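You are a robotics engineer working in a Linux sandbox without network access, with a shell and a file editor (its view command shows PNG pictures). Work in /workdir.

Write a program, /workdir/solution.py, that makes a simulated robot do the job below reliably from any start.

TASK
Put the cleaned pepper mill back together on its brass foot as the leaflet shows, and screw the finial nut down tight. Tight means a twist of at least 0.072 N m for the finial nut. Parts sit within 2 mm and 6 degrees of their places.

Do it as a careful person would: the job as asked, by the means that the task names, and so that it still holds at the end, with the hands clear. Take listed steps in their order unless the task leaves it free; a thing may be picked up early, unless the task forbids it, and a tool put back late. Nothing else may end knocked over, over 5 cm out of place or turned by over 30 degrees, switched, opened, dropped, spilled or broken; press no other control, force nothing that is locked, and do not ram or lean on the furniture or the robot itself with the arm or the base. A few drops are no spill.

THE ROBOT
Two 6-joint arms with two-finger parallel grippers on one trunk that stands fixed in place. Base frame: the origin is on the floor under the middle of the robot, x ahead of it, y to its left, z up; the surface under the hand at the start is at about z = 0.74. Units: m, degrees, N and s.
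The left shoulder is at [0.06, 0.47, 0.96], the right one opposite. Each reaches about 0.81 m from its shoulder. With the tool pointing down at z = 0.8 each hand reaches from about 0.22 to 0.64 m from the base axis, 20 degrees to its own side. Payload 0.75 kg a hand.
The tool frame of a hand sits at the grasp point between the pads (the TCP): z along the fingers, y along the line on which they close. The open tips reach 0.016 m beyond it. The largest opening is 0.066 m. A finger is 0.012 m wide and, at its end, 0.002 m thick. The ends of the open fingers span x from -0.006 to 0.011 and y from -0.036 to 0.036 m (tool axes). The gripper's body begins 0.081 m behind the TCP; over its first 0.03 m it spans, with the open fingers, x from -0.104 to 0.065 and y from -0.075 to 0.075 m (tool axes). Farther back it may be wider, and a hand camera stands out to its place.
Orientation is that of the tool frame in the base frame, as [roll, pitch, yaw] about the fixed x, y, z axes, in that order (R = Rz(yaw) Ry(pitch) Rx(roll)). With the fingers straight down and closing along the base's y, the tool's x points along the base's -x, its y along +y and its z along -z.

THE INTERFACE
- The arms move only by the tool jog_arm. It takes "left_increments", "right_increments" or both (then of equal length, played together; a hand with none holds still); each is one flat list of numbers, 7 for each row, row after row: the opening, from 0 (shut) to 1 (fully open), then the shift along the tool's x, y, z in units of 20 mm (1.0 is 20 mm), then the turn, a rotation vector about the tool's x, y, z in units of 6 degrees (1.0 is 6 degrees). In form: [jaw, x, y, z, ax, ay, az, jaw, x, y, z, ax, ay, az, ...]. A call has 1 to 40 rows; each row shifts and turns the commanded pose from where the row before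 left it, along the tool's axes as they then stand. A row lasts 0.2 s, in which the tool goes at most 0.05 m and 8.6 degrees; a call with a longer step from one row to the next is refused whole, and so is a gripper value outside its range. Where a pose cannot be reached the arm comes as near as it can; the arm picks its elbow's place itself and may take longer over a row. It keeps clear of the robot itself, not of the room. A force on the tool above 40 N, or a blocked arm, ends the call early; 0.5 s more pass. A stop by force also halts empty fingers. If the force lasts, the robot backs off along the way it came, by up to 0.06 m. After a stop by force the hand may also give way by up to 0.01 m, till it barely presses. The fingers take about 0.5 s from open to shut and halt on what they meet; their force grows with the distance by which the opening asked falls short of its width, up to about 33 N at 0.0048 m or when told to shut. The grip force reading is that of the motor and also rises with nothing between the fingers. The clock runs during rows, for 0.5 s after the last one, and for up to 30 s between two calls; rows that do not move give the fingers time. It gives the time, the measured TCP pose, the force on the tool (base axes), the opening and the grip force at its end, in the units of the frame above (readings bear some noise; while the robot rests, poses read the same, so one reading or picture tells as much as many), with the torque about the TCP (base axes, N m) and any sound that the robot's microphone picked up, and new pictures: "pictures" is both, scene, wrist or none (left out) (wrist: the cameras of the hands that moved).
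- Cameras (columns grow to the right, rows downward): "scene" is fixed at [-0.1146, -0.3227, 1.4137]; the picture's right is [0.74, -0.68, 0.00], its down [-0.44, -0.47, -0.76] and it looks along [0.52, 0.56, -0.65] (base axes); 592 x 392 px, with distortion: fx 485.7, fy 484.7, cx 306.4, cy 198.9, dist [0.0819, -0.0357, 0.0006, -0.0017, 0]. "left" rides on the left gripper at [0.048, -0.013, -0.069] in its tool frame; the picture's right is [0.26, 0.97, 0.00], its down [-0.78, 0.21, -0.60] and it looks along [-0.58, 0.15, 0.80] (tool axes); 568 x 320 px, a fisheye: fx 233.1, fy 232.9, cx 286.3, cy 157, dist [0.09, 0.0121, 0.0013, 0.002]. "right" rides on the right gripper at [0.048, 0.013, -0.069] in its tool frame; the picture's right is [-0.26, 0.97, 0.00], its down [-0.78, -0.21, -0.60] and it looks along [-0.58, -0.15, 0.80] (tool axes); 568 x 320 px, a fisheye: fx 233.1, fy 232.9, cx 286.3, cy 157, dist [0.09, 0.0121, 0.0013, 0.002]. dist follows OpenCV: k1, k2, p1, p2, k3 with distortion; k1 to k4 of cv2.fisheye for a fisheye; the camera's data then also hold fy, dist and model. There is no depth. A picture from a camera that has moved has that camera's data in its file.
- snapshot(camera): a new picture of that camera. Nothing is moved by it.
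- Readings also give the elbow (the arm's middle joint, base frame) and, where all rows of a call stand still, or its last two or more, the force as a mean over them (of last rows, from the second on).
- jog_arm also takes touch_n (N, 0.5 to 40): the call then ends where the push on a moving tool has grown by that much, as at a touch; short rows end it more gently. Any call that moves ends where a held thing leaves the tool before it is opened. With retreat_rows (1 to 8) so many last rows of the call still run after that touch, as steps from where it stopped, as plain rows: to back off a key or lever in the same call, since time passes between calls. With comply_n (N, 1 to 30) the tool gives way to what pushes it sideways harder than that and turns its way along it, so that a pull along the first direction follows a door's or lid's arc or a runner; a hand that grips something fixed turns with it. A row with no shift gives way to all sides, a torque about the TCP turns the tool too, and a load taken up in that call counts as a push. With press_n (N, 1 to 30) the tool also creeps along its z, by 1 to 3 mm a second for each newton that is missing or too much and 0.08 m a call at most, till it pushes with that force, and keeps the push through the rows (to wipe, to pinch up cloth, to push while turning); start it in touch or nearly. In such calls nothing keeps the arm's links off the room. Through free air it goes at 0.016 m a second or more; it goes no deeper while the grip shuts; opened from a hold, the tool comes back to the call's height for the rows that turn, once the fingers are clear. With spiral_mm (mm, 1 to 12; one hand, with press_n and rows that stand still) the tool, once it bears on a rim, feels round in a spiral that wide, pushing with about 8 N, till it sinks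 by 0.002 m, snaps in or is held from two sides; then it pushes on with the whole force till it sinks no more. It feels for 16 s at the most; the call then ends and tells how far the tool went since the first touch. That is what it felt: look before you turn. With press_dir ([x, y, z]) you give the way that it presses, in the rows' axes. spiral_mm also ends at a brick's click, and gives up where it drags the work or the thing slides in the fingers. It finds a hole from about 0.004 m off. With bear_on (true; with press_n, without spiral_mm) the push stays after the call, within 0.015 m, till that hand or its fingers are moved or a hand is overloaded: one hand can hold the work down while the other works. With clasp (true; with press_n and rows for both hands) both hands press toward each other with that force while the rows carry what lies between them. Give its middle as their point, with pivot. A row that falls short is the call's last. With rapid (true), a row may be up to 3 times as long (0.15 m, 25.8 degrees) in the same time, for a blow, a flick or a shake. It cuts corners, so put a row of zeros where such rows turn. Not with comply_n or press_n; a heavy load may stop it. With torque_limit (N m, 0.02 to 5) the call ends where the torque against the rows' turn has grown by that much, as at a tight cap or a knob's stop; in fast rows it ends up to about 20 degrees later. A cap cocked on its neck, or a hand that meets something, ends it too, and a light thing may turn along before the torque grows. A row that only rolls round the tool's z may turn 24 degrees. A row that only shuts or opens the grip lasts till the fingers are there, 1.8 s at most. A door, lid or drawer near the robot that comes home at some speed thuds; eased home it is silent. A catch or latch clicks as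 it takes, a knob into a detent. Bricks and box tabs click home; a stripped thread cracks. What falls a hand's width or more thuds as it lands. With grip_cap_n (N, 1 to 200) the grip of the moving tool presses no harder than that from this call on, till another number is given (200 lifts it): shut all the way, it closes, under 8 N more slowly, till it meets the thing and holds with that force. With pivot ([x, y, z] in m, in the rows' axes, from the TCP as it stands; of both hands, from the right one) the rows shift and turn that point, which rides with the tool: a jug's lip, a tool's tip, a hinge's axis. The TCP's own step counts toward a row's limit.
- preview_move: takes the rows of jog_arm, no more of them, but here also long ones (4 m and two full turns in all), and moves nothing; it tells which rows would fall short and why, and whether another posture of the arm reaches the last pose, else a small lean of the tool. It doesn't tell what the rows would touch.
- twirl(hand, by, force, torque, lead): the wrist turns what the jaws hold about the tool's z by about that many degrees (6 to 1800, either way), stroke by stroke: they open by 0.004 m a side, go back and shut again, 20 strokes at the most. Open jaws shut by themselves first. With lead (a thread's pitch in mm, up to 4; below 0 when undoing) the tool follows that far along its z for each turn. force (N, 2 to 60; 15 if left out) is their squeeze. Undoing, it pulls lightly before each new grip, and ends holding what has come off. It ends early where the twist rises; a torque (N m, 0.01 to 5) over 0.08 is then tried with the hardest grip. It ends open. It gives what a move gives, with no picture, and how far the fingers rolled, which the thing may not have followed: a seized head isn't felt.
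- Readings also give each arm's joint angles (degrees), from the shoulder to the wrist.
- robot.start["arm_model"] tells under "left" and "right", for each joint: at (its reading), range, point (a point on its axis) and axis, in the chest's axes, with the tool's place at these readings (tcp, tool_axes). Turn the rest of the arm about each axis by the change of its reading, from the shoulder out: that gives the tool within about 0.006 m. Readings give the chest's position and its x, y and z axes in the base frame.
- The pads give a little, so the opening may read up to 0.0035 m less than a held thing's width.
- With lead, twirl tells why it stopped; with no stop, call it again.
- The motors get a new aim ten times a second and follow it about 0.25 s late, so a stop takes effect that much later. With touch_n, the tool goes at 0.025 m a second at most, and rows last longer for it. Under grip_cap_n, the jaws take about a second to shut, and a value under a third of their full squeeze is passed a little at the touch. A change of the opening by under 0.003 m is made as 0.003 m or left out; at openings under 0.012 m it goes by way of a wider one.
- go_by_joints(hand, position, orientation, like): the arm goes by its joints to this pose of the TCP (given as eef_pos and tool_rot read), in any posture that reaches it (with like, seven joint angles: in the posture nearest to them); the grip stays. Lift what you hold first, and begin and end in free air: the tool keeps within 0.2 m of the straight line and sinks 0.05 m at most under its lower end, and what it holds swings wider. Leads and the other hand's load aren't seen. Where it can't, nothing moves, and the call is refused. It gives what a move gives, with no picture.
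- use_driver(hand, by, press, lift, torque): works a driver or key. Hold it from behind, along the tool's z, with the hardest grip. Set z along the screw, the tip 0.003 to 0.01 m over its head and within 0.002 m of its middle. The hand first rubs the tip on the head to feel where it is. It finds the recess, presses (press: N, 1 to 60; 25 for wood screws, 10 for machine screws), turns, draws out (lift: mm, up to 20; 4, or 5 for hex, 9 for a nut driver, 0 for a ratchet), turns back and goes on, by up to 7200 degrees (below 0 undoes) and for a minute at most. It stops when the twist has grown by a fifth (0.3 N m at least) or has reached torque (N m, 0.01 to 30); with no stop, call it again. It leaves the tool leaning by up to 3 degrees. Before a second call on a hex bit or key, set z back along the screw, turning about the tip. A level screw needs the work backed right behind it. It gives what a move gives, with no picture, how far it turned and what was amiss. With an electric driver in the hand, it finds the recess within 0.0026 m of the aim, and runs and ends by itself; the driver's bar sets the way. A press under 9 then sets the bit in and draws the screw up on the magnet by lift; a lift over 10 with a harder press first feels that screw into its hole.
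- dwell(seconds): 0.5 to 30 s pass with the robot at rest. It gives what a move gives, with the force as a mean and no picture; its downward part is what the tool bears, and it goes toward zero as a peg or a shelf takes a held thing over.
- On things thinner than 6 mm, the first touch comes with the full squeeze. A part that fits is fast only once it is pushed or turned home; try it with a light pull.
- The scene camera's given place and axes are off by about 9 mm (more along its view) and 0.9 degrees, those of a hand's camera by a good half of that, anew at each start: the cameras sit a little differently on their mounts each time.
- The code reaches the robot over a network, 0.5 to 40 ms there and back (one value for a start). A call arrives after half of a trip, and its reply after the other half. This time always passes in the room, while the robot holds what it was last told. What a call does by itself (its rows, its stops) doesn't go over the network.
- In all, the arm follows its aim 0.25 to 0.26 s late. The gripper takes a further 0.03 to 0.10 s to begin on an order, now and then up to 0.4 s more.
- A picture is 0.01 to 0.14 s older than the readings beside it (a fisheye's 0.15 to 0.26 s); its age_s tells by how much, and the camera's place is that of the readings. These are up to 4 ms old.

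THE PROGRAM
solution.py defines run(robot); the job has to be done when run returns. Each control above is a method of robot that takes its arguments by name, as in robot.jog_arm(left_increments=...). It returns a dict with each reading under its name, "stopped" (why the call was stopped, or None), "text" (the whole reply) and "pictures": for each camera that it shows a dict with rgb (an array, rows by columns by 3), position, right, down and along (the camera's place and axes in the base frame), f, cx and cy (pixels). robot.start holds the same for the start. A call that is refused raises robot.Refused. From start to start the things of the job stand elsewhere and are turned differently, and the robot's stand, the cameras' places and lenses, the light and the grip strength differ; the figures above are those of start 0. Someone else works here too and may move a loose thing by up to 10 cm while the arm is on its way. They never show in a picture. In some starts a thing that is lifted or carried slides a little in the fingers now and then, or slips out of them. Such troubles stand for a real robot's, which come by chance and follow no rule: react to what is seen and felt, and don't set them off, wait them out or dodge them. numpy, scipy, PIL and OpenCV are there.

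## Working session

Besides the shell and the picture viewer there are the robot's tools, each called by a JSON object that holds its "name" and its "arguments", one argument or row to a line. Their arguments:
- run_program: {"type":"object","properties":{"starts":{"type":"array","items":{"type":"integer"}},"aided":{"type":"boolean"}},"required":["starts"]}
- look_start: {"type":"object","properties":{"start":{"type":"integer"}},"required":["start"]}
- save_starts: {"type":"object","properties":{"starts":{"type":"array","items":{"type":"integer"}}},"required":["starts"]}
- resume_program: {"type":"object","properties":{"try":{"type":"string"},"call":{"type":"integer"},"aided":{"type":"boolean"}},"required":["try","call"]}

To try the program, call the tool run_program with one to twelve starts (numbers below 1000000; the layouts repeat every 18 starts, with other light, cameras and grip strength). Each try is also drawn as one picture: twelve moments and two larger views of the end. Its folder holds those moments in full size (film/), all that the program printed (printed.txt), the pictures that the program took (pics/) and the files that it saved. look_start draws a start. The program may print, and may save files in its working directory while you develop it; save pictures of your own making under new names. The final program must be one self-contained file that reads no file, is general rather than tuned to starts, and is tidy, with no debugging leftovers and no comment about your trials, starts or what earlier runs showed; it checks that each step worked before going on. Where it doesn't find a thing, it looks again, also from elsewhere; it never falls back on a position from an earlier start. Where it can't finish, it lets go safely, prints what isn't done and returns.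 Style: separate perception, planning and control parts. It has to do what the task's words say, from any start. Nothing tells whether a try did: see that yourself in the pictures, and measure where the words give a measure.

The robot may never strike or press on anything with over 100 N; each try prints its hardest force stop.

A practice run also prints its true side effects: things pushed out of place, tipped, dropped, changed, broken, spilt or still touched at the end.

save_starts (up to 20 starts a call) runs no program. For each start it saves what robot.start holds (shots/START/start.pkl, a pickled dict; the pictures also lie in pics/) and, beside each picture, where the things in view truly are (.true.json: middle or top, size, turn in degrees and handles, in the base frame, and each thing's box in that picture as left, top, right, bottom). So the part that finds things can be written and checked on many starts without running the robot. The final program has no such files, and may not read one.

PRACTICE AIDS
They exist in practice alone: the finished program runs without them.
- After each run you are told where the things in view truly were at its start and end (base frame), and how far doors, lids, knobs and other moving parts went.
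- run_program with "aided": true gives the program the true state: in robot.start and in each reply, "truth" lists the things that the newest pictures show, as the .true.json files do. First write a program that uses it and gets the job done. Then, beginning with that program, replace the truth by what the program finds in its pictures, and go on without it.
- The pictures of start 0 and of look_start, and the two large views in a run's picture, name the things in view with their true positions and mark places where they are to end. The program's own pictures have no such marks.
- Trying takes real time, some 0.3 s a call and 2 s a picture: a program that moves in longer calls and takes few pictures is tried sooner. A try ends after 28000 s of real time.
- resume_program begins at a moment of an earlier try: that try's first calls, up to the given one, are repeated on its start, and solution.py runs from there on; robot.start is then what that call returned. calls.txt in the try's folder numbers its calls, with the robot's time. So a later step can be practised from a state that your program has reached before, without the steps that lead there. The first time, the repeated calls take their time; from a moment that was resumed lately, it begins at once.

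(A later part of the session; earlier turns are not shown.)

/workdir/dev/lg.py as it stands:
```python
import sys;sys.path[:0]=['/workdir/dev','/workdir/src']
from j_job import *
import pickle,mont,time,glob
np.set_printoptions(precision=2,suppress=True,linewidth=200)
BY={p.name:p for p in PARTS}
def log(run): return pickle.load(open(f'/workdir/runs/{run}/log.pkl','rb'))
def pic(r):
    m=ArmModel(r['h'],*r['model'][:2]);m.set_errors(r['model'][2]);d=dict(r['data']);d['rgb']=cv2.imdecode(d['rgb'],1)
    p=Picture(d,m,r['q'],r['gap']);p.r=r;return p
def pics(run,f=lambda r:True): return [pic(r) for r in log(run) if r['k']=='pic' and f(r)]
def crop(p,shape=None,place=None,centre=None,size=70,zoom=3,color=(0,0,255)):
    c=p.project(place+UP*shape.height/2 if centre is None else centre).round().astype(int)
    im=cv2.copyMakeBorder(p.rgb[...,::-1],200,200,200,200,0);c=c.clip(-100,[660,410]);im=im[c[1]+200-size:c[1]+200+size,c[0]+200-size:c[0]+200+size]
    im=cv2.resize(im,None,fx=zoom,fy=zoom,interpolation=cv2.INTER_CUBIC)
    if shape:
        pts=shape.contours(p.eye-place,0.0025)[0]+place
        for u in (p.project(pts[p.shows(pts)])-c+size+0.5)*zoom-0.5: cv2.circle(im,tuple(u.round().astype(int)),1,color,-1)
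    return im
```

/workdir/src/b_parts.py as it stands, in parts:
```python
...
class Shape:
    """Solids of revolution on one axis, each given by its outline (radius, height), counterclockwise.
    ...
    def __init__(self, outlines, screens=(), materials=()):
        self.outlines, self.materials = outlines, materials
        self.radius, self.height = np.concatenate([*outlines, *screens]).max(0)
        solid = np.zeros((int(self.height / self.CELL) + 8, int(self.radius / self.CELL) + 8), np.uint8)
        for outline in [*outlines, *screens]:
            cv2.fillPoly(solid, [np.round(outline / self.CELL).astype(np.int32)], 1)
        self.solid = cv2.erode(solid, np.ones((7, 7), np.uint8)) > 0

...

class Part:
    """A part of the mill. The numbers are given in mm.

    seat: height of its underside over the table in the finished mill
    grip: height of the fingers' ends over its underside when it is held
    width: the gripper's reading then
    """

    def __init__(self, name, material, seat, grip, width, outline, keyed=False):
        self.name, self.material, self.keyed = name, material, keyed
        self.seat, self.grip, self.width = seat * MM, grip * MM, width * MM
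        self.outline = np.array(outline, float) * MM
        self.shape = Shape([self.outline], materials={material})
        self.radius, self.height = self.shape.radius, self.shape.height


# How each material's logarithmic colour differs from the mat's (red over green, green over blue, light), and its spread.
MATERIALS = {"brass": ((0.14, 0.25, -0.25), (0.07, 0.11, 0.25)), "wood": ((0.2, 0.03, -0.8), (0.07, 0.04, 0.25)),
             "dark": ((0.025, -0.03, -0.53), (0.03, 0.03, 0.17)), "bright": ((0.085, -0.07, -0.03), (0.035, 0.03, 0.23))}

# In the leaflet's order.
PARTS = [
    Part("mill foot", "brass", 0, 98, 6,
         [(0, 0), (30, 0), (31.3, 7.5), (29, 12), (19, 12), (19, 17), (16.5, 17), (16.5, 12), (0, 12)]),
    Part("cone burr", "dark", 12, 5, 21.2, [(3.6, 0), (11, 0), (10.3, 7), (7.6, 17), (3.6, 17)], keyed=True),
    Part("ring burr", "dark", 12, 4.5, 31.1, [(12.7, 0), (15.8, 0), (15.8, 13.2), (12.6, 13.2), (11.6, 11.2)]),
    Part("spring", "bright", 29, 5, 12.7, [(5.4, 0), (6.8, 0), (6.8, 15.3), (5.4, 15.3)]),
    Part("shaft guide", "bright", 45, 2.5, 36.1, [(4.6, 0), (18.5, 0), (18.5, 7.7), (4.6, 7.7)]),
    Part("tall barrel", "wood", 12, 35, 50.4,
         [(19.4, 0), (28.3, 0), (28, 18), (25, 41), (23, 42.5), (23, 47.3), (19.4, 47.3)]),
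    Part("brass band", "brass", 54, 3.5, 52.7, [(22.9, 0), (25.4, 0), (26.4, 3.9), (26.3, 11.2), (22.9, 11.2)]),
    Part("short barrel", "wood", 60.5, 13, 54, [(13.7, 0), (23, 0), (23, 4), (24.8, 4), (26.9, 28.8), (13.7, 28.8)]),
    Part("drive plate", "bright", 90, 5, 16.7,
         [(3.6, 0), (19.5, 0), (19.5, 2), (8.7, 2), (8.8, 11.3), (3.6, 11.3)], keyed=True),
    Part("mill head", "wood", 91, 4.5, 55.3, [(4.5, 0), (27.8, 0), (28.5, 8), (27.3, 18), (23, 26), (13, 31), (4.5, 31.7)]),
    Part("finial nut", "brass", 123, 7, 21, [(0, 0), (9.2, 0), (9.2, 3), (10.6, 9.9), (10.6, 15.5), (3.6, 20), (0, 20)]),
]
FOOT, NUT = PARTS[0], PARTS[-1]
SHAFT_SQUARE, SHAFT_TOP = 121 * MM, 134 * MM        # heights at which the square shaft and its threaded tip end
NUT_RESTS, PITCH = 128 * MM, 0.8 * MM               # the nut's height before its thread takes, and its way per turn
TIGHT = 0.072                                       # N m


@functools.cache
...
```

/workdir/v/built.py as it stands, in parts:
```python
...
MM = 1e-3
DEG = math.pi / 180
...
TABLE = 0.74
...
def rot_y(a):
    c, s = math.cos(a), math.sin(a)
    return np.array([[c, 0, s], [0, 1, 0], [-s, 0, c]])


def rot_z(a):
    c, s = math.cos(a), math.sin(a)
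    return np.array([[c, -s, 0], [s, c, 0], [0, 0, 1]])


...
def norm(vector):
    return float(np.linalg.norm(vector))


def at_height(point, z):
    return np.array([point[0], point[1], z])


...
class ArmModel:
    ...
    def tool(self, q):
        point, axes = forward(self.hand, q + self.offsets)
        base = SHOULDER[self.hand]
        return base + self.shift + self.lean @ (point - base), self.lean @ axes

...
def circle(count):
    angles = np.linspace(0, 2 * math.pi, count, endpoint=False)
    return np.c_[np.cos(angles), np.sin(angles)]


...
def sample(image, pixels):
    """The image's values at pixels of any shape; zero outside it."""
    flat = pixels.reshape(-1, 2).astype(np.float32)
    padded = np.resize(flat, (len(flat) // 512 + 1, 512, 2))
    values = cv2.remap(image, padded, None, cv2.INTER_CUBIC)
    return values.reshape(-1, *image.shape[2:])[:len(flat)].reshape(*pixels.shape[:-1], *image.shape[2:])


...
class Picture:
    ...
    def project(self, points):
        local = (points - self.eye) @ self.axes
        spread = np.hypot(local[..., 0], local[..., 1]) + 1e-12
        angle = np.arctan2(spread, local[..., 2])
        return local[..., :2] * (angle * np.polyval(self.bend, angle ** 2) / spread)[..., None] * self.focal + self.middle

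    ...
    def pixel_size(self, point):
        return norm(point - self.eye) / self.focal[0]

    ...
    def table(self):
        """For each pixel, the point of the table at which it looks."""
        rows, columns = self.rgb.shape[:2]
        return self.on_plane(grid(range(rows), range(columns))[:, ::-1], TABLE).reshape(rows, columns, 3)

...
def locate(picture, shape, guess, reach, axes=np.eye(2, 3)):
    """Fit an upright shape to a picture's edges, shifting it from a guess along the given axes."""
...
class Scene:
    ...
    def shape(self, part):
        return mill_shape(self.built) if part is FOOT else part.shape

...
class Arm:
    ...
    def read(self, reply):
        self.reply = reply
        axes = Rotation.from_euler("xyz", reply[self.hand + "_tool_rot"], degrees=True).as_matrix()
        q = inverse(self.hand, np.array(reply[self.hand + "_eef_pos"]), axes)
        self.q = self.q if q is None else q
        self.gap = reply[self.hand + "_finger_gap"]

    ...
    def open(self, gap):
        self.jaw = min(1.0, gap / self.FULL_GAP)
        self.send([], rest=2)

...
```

```bash
cd /workdir; python - <<'E'
def sub(path,old,new,count=1):
    s=open(path).read(); assert old in s,(path,old); open(path,'w').write(s.replace(old,new,count))
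p='src/b_parts.py'
s=open(p).read()
a=s.index('class Part:');b=s.index('# How each material')
s=s[:a]+'''class Part:
    """A part of the mill, standing upright. The numbers are given in mm and degrees.

    seat: height of its underside over the table in the finished mill
    grip: height of the fingers' ends over its underside when it is held
    width: the gripper's reading then
    waist: the height at which it is best gripped when it has fallen over
    tilts: at which it can lie then; without 180 it is the same both ways up or can't stand on its head
    """

    def __init__(self, name, material, seat, grip, width, waist, tilts, outline, keyed=False):
        self.name, self.material, self.tilts, self.keyed = name, material, tilts, keyed
        self.seat, self.grip, self.width, self.waist = seat * MM, np.array([0, 0, grip * MM]), width * MM, waist * MM
        self.outline = np.array(outline, float) * MM
        self.shape = Shape([self.outline], materials={material})
        self.radius, self.height = self.shape.radius, self.shape.height

    def lies(self):
        """All the ways in which the part may rest on the table."""
        return [self] + [Fallen(self, tilt * DEG, heading * DEG)
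                         for tilt in self.tilts for heading in range(0, 1 if tilt == 180 else 360, 20)]


class Fallen:
    """A part that lies on the table, tipped by `tilt` toward `heading`; it serves as its own shape.

    Its place is the point of the table under its middle, and `grip` leads from there to its waist.
    """

    def __init__(self, part, tilt, heading):
        self.part, self.tilt, self.heading, self.shape = part, tilt, heading, self
        self.name, self.materials = part.name, part.shape.materials
        self.upright = FOOT_AND_SHAFT if part is FOOT else part.shape
        self.axes = rot_z(heading) @ rot_y(tilt)
        radii, heights = np.concatenate(self.upright.outlines).T
        levels = heights * math.cos(tilt) + np.outer([-1, 1], radii * math.sin(tilt))
        self.base = at_height(-self.axes[:, 2] * part.height / 2, -levels.min())
        self.grip = self.base + self.axes[:, 2] * part.waist
        self.width = part.width if part is FOOT else 2 * radii[np.abs(heights - part.waist) < 8 * MM].max()
        self.height, self.radius = np.ptp(levels), math.hypot(part.radius, part.height / 2 * math.sin(tilt))
        self.slimmest = part.radius if tilt > 170 * DEG else min(part.radius, part.height / 2)

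    def contours(self, eye, spacing):
        points, directions = self.upright.contours((eye - self.base) @ self.axes, spacing)
        return self.base + points @ self.axes.T, directions @ self.axes.T


'''+s[b:]
a=s.index('PARTS = [');b=s.index('FOOT, NUT =')
s=s[:a]+'''PARTS = [
    Part("mill foot", "brass", 0, 98, 6, 85, [103],
         [(0, 0), (30, 0), (31.3, 7.5), (29, 12), (19, 12), (19, 17), (16.5, 17), (16.5, 12), (0, 12)]),
    Part("cone burr", "dark", 12, 5, 21.2, 5.5, [100, 180], [(3.6, 0), (11, 0), (10.3, 7), (7.6, 17), (3.6, 17)], keyed=True),
    Part("ring burr", "dark", 12, 4.5, 31.1, 6.6, [90, 180], [(12.7, 0), (15.8, 0), (15.8, 13.2), (12.6, 13.2), (11.6, 11.2)]),
    Part("spring", "bright", 29, 5, 12.7, 7.6, [90], [(5.4, 0), (6.8, 0), (6.8, 15.3), (5.4, 15.3)]),
    Part("shaft guide", "bright", 45, 2.5, 36.1, 3.9, [90], [(4.6, 0), (18.5, 0), (18.5, 7.7), (4.6, 7.7)]),
    Part("tall barrel", "wood", 12, 35, 50.4, 18, [96, 180],
         [(19.4, 0), (28.3, 0), (28, 18), (25, 41), (23, 42.5), (23, 47.3), (19.4, 47.3)]),
    Part("brass band", "brass", 54, 3.5, 52.7, 5.6, [90], [(22.9, 0), (25.4, 0), (26.4, 3.9), (26.3, 11.2), (22.9, 11.2)]),
    Part("short barrel", "wood", 60.5, 13, 54, 21, [84, 180],
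         [(13.7, 0), (23, 0), (23, 4), (24.8, 4), (26.9, 28.8), (13.7, 28.8)]),
    Part("drive plate", "bright", 90, 5, 16.7, 1, [139, 180],
         [(3.6, 0), (19.5, 0), (19.5, 2), (8.7, 2), (8.8, 11.3), (3.6, 11.3)], keyed=True),
    Part("mill head", "wood", 91, 4.5, 55.3, 11, [100, 180],
         [(4.5, 0), (27.8, 0), (28.5, 8), (27.3, 18), (23, 26), (13, 31), (4.5, 31.7)]),
    Part("finial nut", "brass", 123, 7, 21, 12, [85, 147],
         [(0, 0), (9.2, 0), (9.2, 2.5), (6.8, 5), (10.6, 9.9), (10.6, 15.5), (3.6, 20), (0, 20)]),
]
'''+s[b:]
s=s.replace('''TIGHT = 0.072                                       # N m
''','''TIGHT = 0.072                                       # N m
FOOT_AND_SHAFT = Shape([FOOT.outline, np.array([(0, 12), (3.5, 12), (3.5, 121), (2.5, 122), (2.5, 134), (0, 134)]) * MM])
''')
s=s.replace('''        self.radius, self.height = np.concatenate([*outlines, *screens]).max(0)
''','''        self.radius, self.height = np.concatenate([*outlines, *screens]).max(0)
        self.slimmest = self.radius         # half its least width from above
''')
open(p,'w').write(s)
E
cat > dev/c7.py <<'E'
from lg import *
import b_parts
def groups():
  for run in sorted(glob.glob('/workdir/runs/023_*')):
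    run=run.split('/')[-1];G={}
    for p in pics(run):
        pt=p.tool[0]
        for k,t in p.r['truth'].items():
            if k in BY and t['tilt']>10 and norm((pt-t['centre'])[:2])<0.02 and pt[2]<0.85 and not p.r['w']: G.setdefault(k,[]).append(p)
    for k,P in G.items(): yield run,BY[k],P,P[0].r['truth'][k]
def rate(P,body,guess,reach):
    fits=[locate(p,body.shape,guess,reach) for p in P]
    return np.mean([f.strength for f in fits]),np.linalg.norm(np.std([f.place for f in fits],0)),fits
if __name__=='__main__':
  ims=[]
  for run,part,P,t in groups():
    g=at_height(t['centre'],TABLE);t0=time.time()
    R=sorted([(*rate(P,b,g,8*MM),b) for b in part.lies()],key=lambda r:-r[0])
    nm=lambda b:'up' if b is part else '%d/%d'%(round(b.tilt/DEG),round(b.heading/DEG))
    up=[r for r in R if r[3] is part][0]
    print(run,part.name,t['tilt'],t['yaw'],'|',' '.join('%s %.2f(%.1f)'%(nm(r[3]),r[0],r[1]*1e3) for r in R[:5]+[up]),'%.1fs'%(time.time()-t0))
    for p,f in zip(P,R[0][2]): ims.append(cv2.resize(crop(p,R[0][3].shape,f.place,size=45 if part.radius<0.02 else 70),(210,210),interpolation=cv2.INTER_AREA))
  while len(ims)%6: ims.append(ims[0]*0)
  cv2.imwrite('../v/a.png',np.vstack([np.hstack(ims[i:i+6]) for i in range(0,len(ims),6)]))
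E
cd dev; python c7.py
```

```text
023_start0 finial nut 87 -50.0 | 147/40 0.50(2.0) 147/20 0.48(2.1) 147/60 0.46(1.7) 147/0 0.44(1.4) up 0.43(2.8) up 0.43(2.8) 0.5s
023_start13 finial nut 84 -31.0 | 85/60 0.65(1.1) up 0.56(1.0) 147/340 0.52(2.1) 147/0 0.52(1.2) 147/320 0.52(2.6) up 0.56(1.0) 0.5s
023_start14 cone burr 180 -9.0 | 180/0 0.80(0.8) 100/80 0.47(2.2) up 0.44(2.5) 100/120 0.42(0.9) 100/100 0.42(3.0) up 0.44(2.5) 0.3s
023_start14 spring 90 150.0 | 90/60 0.70(0.8) 90/240 0.66(1.4) 90/80 0.61(2.2) 90/260 0.61(2.8) up 0.52(1.6) up 0.52(1.6) 0.2s
023_start14 shaft guide 180 -146.0 | up 1.37(0.3) 90/320 0.52(3.3) 90/340 0.49(6.2) 90/160 0.48(6.3) 90/120 0.47(4.5) up 1.37(0.3) 0.2s
023_start14 ring burr 180 -114.0 | 180/0 0.85(0.2) up 0.83(0.4) 90/100 0.47(4.6) 90/300 0.46(4.5) 90/120 0.45(4.3) up 0.83(0.4) 0.3s
023_start3 finial nut 85 13.0 | 85/280 0.50(6.6) 147/340 0.48(1.3) 147/200 0.48(1.0) 147/220 0.47(0.7) 147/180 0.47(1.2) up 0.42(2.2) 0.5s
023_start3 shaft guide 180 -106.0 | up 1.40(0.4) 90/140 0.49(6.0) 90/240 0.46(2.9) 90/180 0.45(5.8) 90/60 0.44(3.1) up 1.40(0.4) 0.3s
023_start3 short barrel 83 -119.0 | 84/140 0.35(1.6) 84/320 0.29(2.5) 84/160 0.26(2.0) up 0.26(2.9) 180/0 0.26(4.1) up 0.26(2.9) 0.4s
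023_start7 spring 90 -156.0 | 90/300 0.54(1.7) 90/120 0.54(2.5) up 0.51(2.8) 90/280 0.49(3.5) 90/100 0.48(3.2) up 0.51(2.8) 0.3s
```

View /workdir/v/a.png

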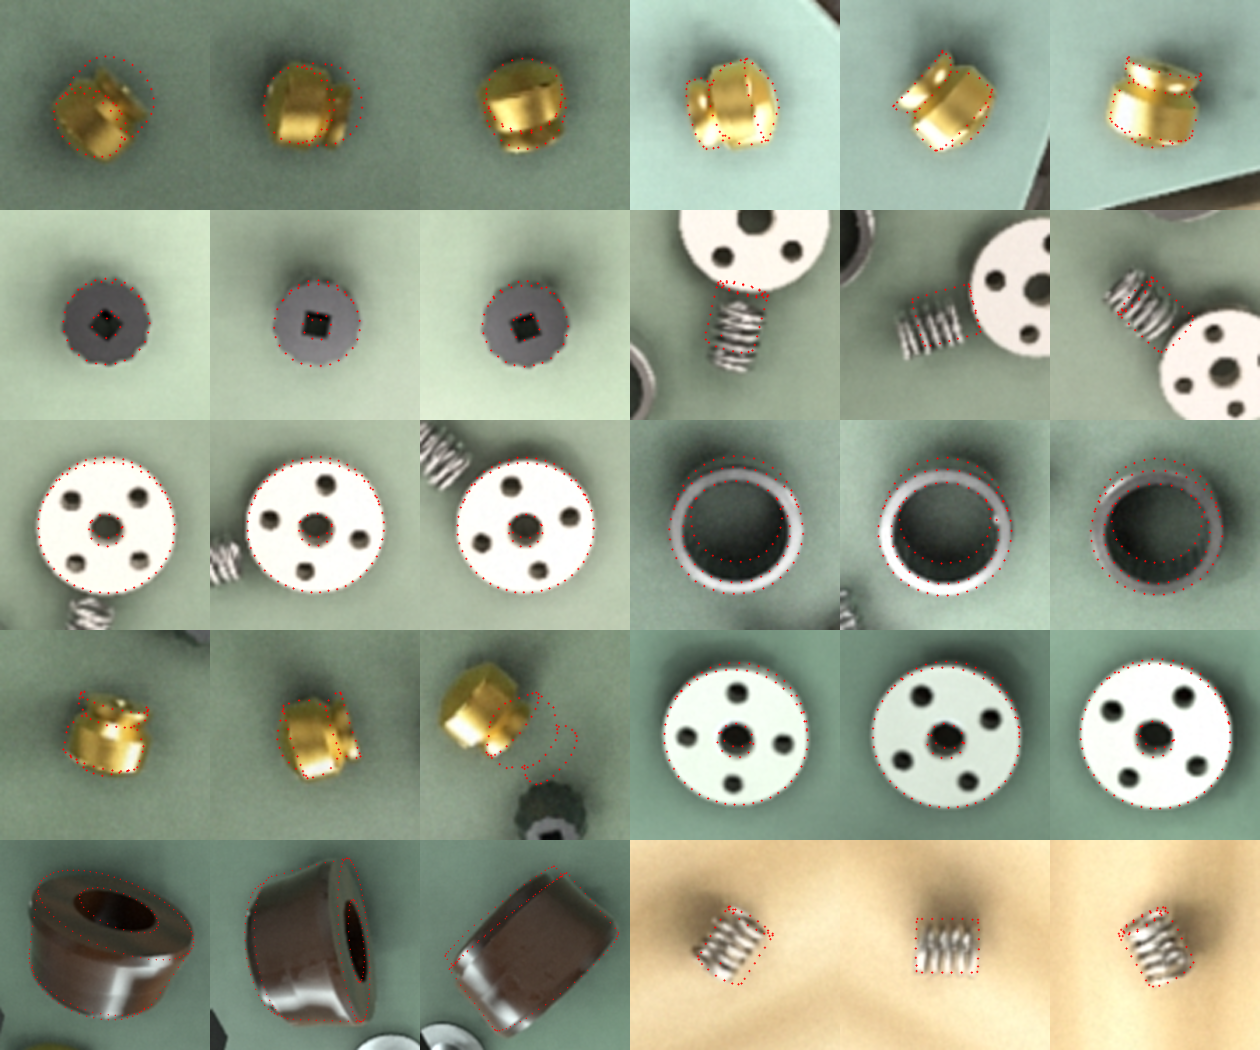

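```bash
cd /workdir/dev; cat > c8.py <<'E'
from c7 import *
ims=[]
for run,part,P,t in groups():
    if part.name=='shaft guide': continue
    for p in P[:2]:
        c=np.array(t['centre']);size=45 if part.radius<0.02 else 70
        px=p.project(c);rad=(math.hypot(part.radius,part.height/2)+8*MM)/p.pixel_size(c)
        T=np.log(cv2.GaussianBlur(p.rgb.astype(np.float32),(0,0),0.8)+10)
        m=np.median(sample(T,px+rad*circle(60)),0)
        d=T-m
        ch=np.hypot(d[...,0]-d[...,1],d[...,2]-d[...,1])
        a=cv2.resize(crop(p,centre=c,size=size),(210,210),interpolation=cv2.INTER_AREA)
        keep=p.rgb;p.rgb=np.dstack([np.clip(ch/0.25*255,0,255)]*3).astype(np.uint8)
        b=cv2.resize(crop(p,centre=c,size=size),(210,210),interpolation=cv2.INTER_AREA);p.rgb=keep
        ims+=[b]
while len(ims)%6: ims.append(ims[0]*0)
cv2.imwrite('../v/a.png',np.vstack([np.hstack(ims[i:i+6]) for i in range(0,len(ims),6)]))
E
python c8.py
```

```text
(no output)
```

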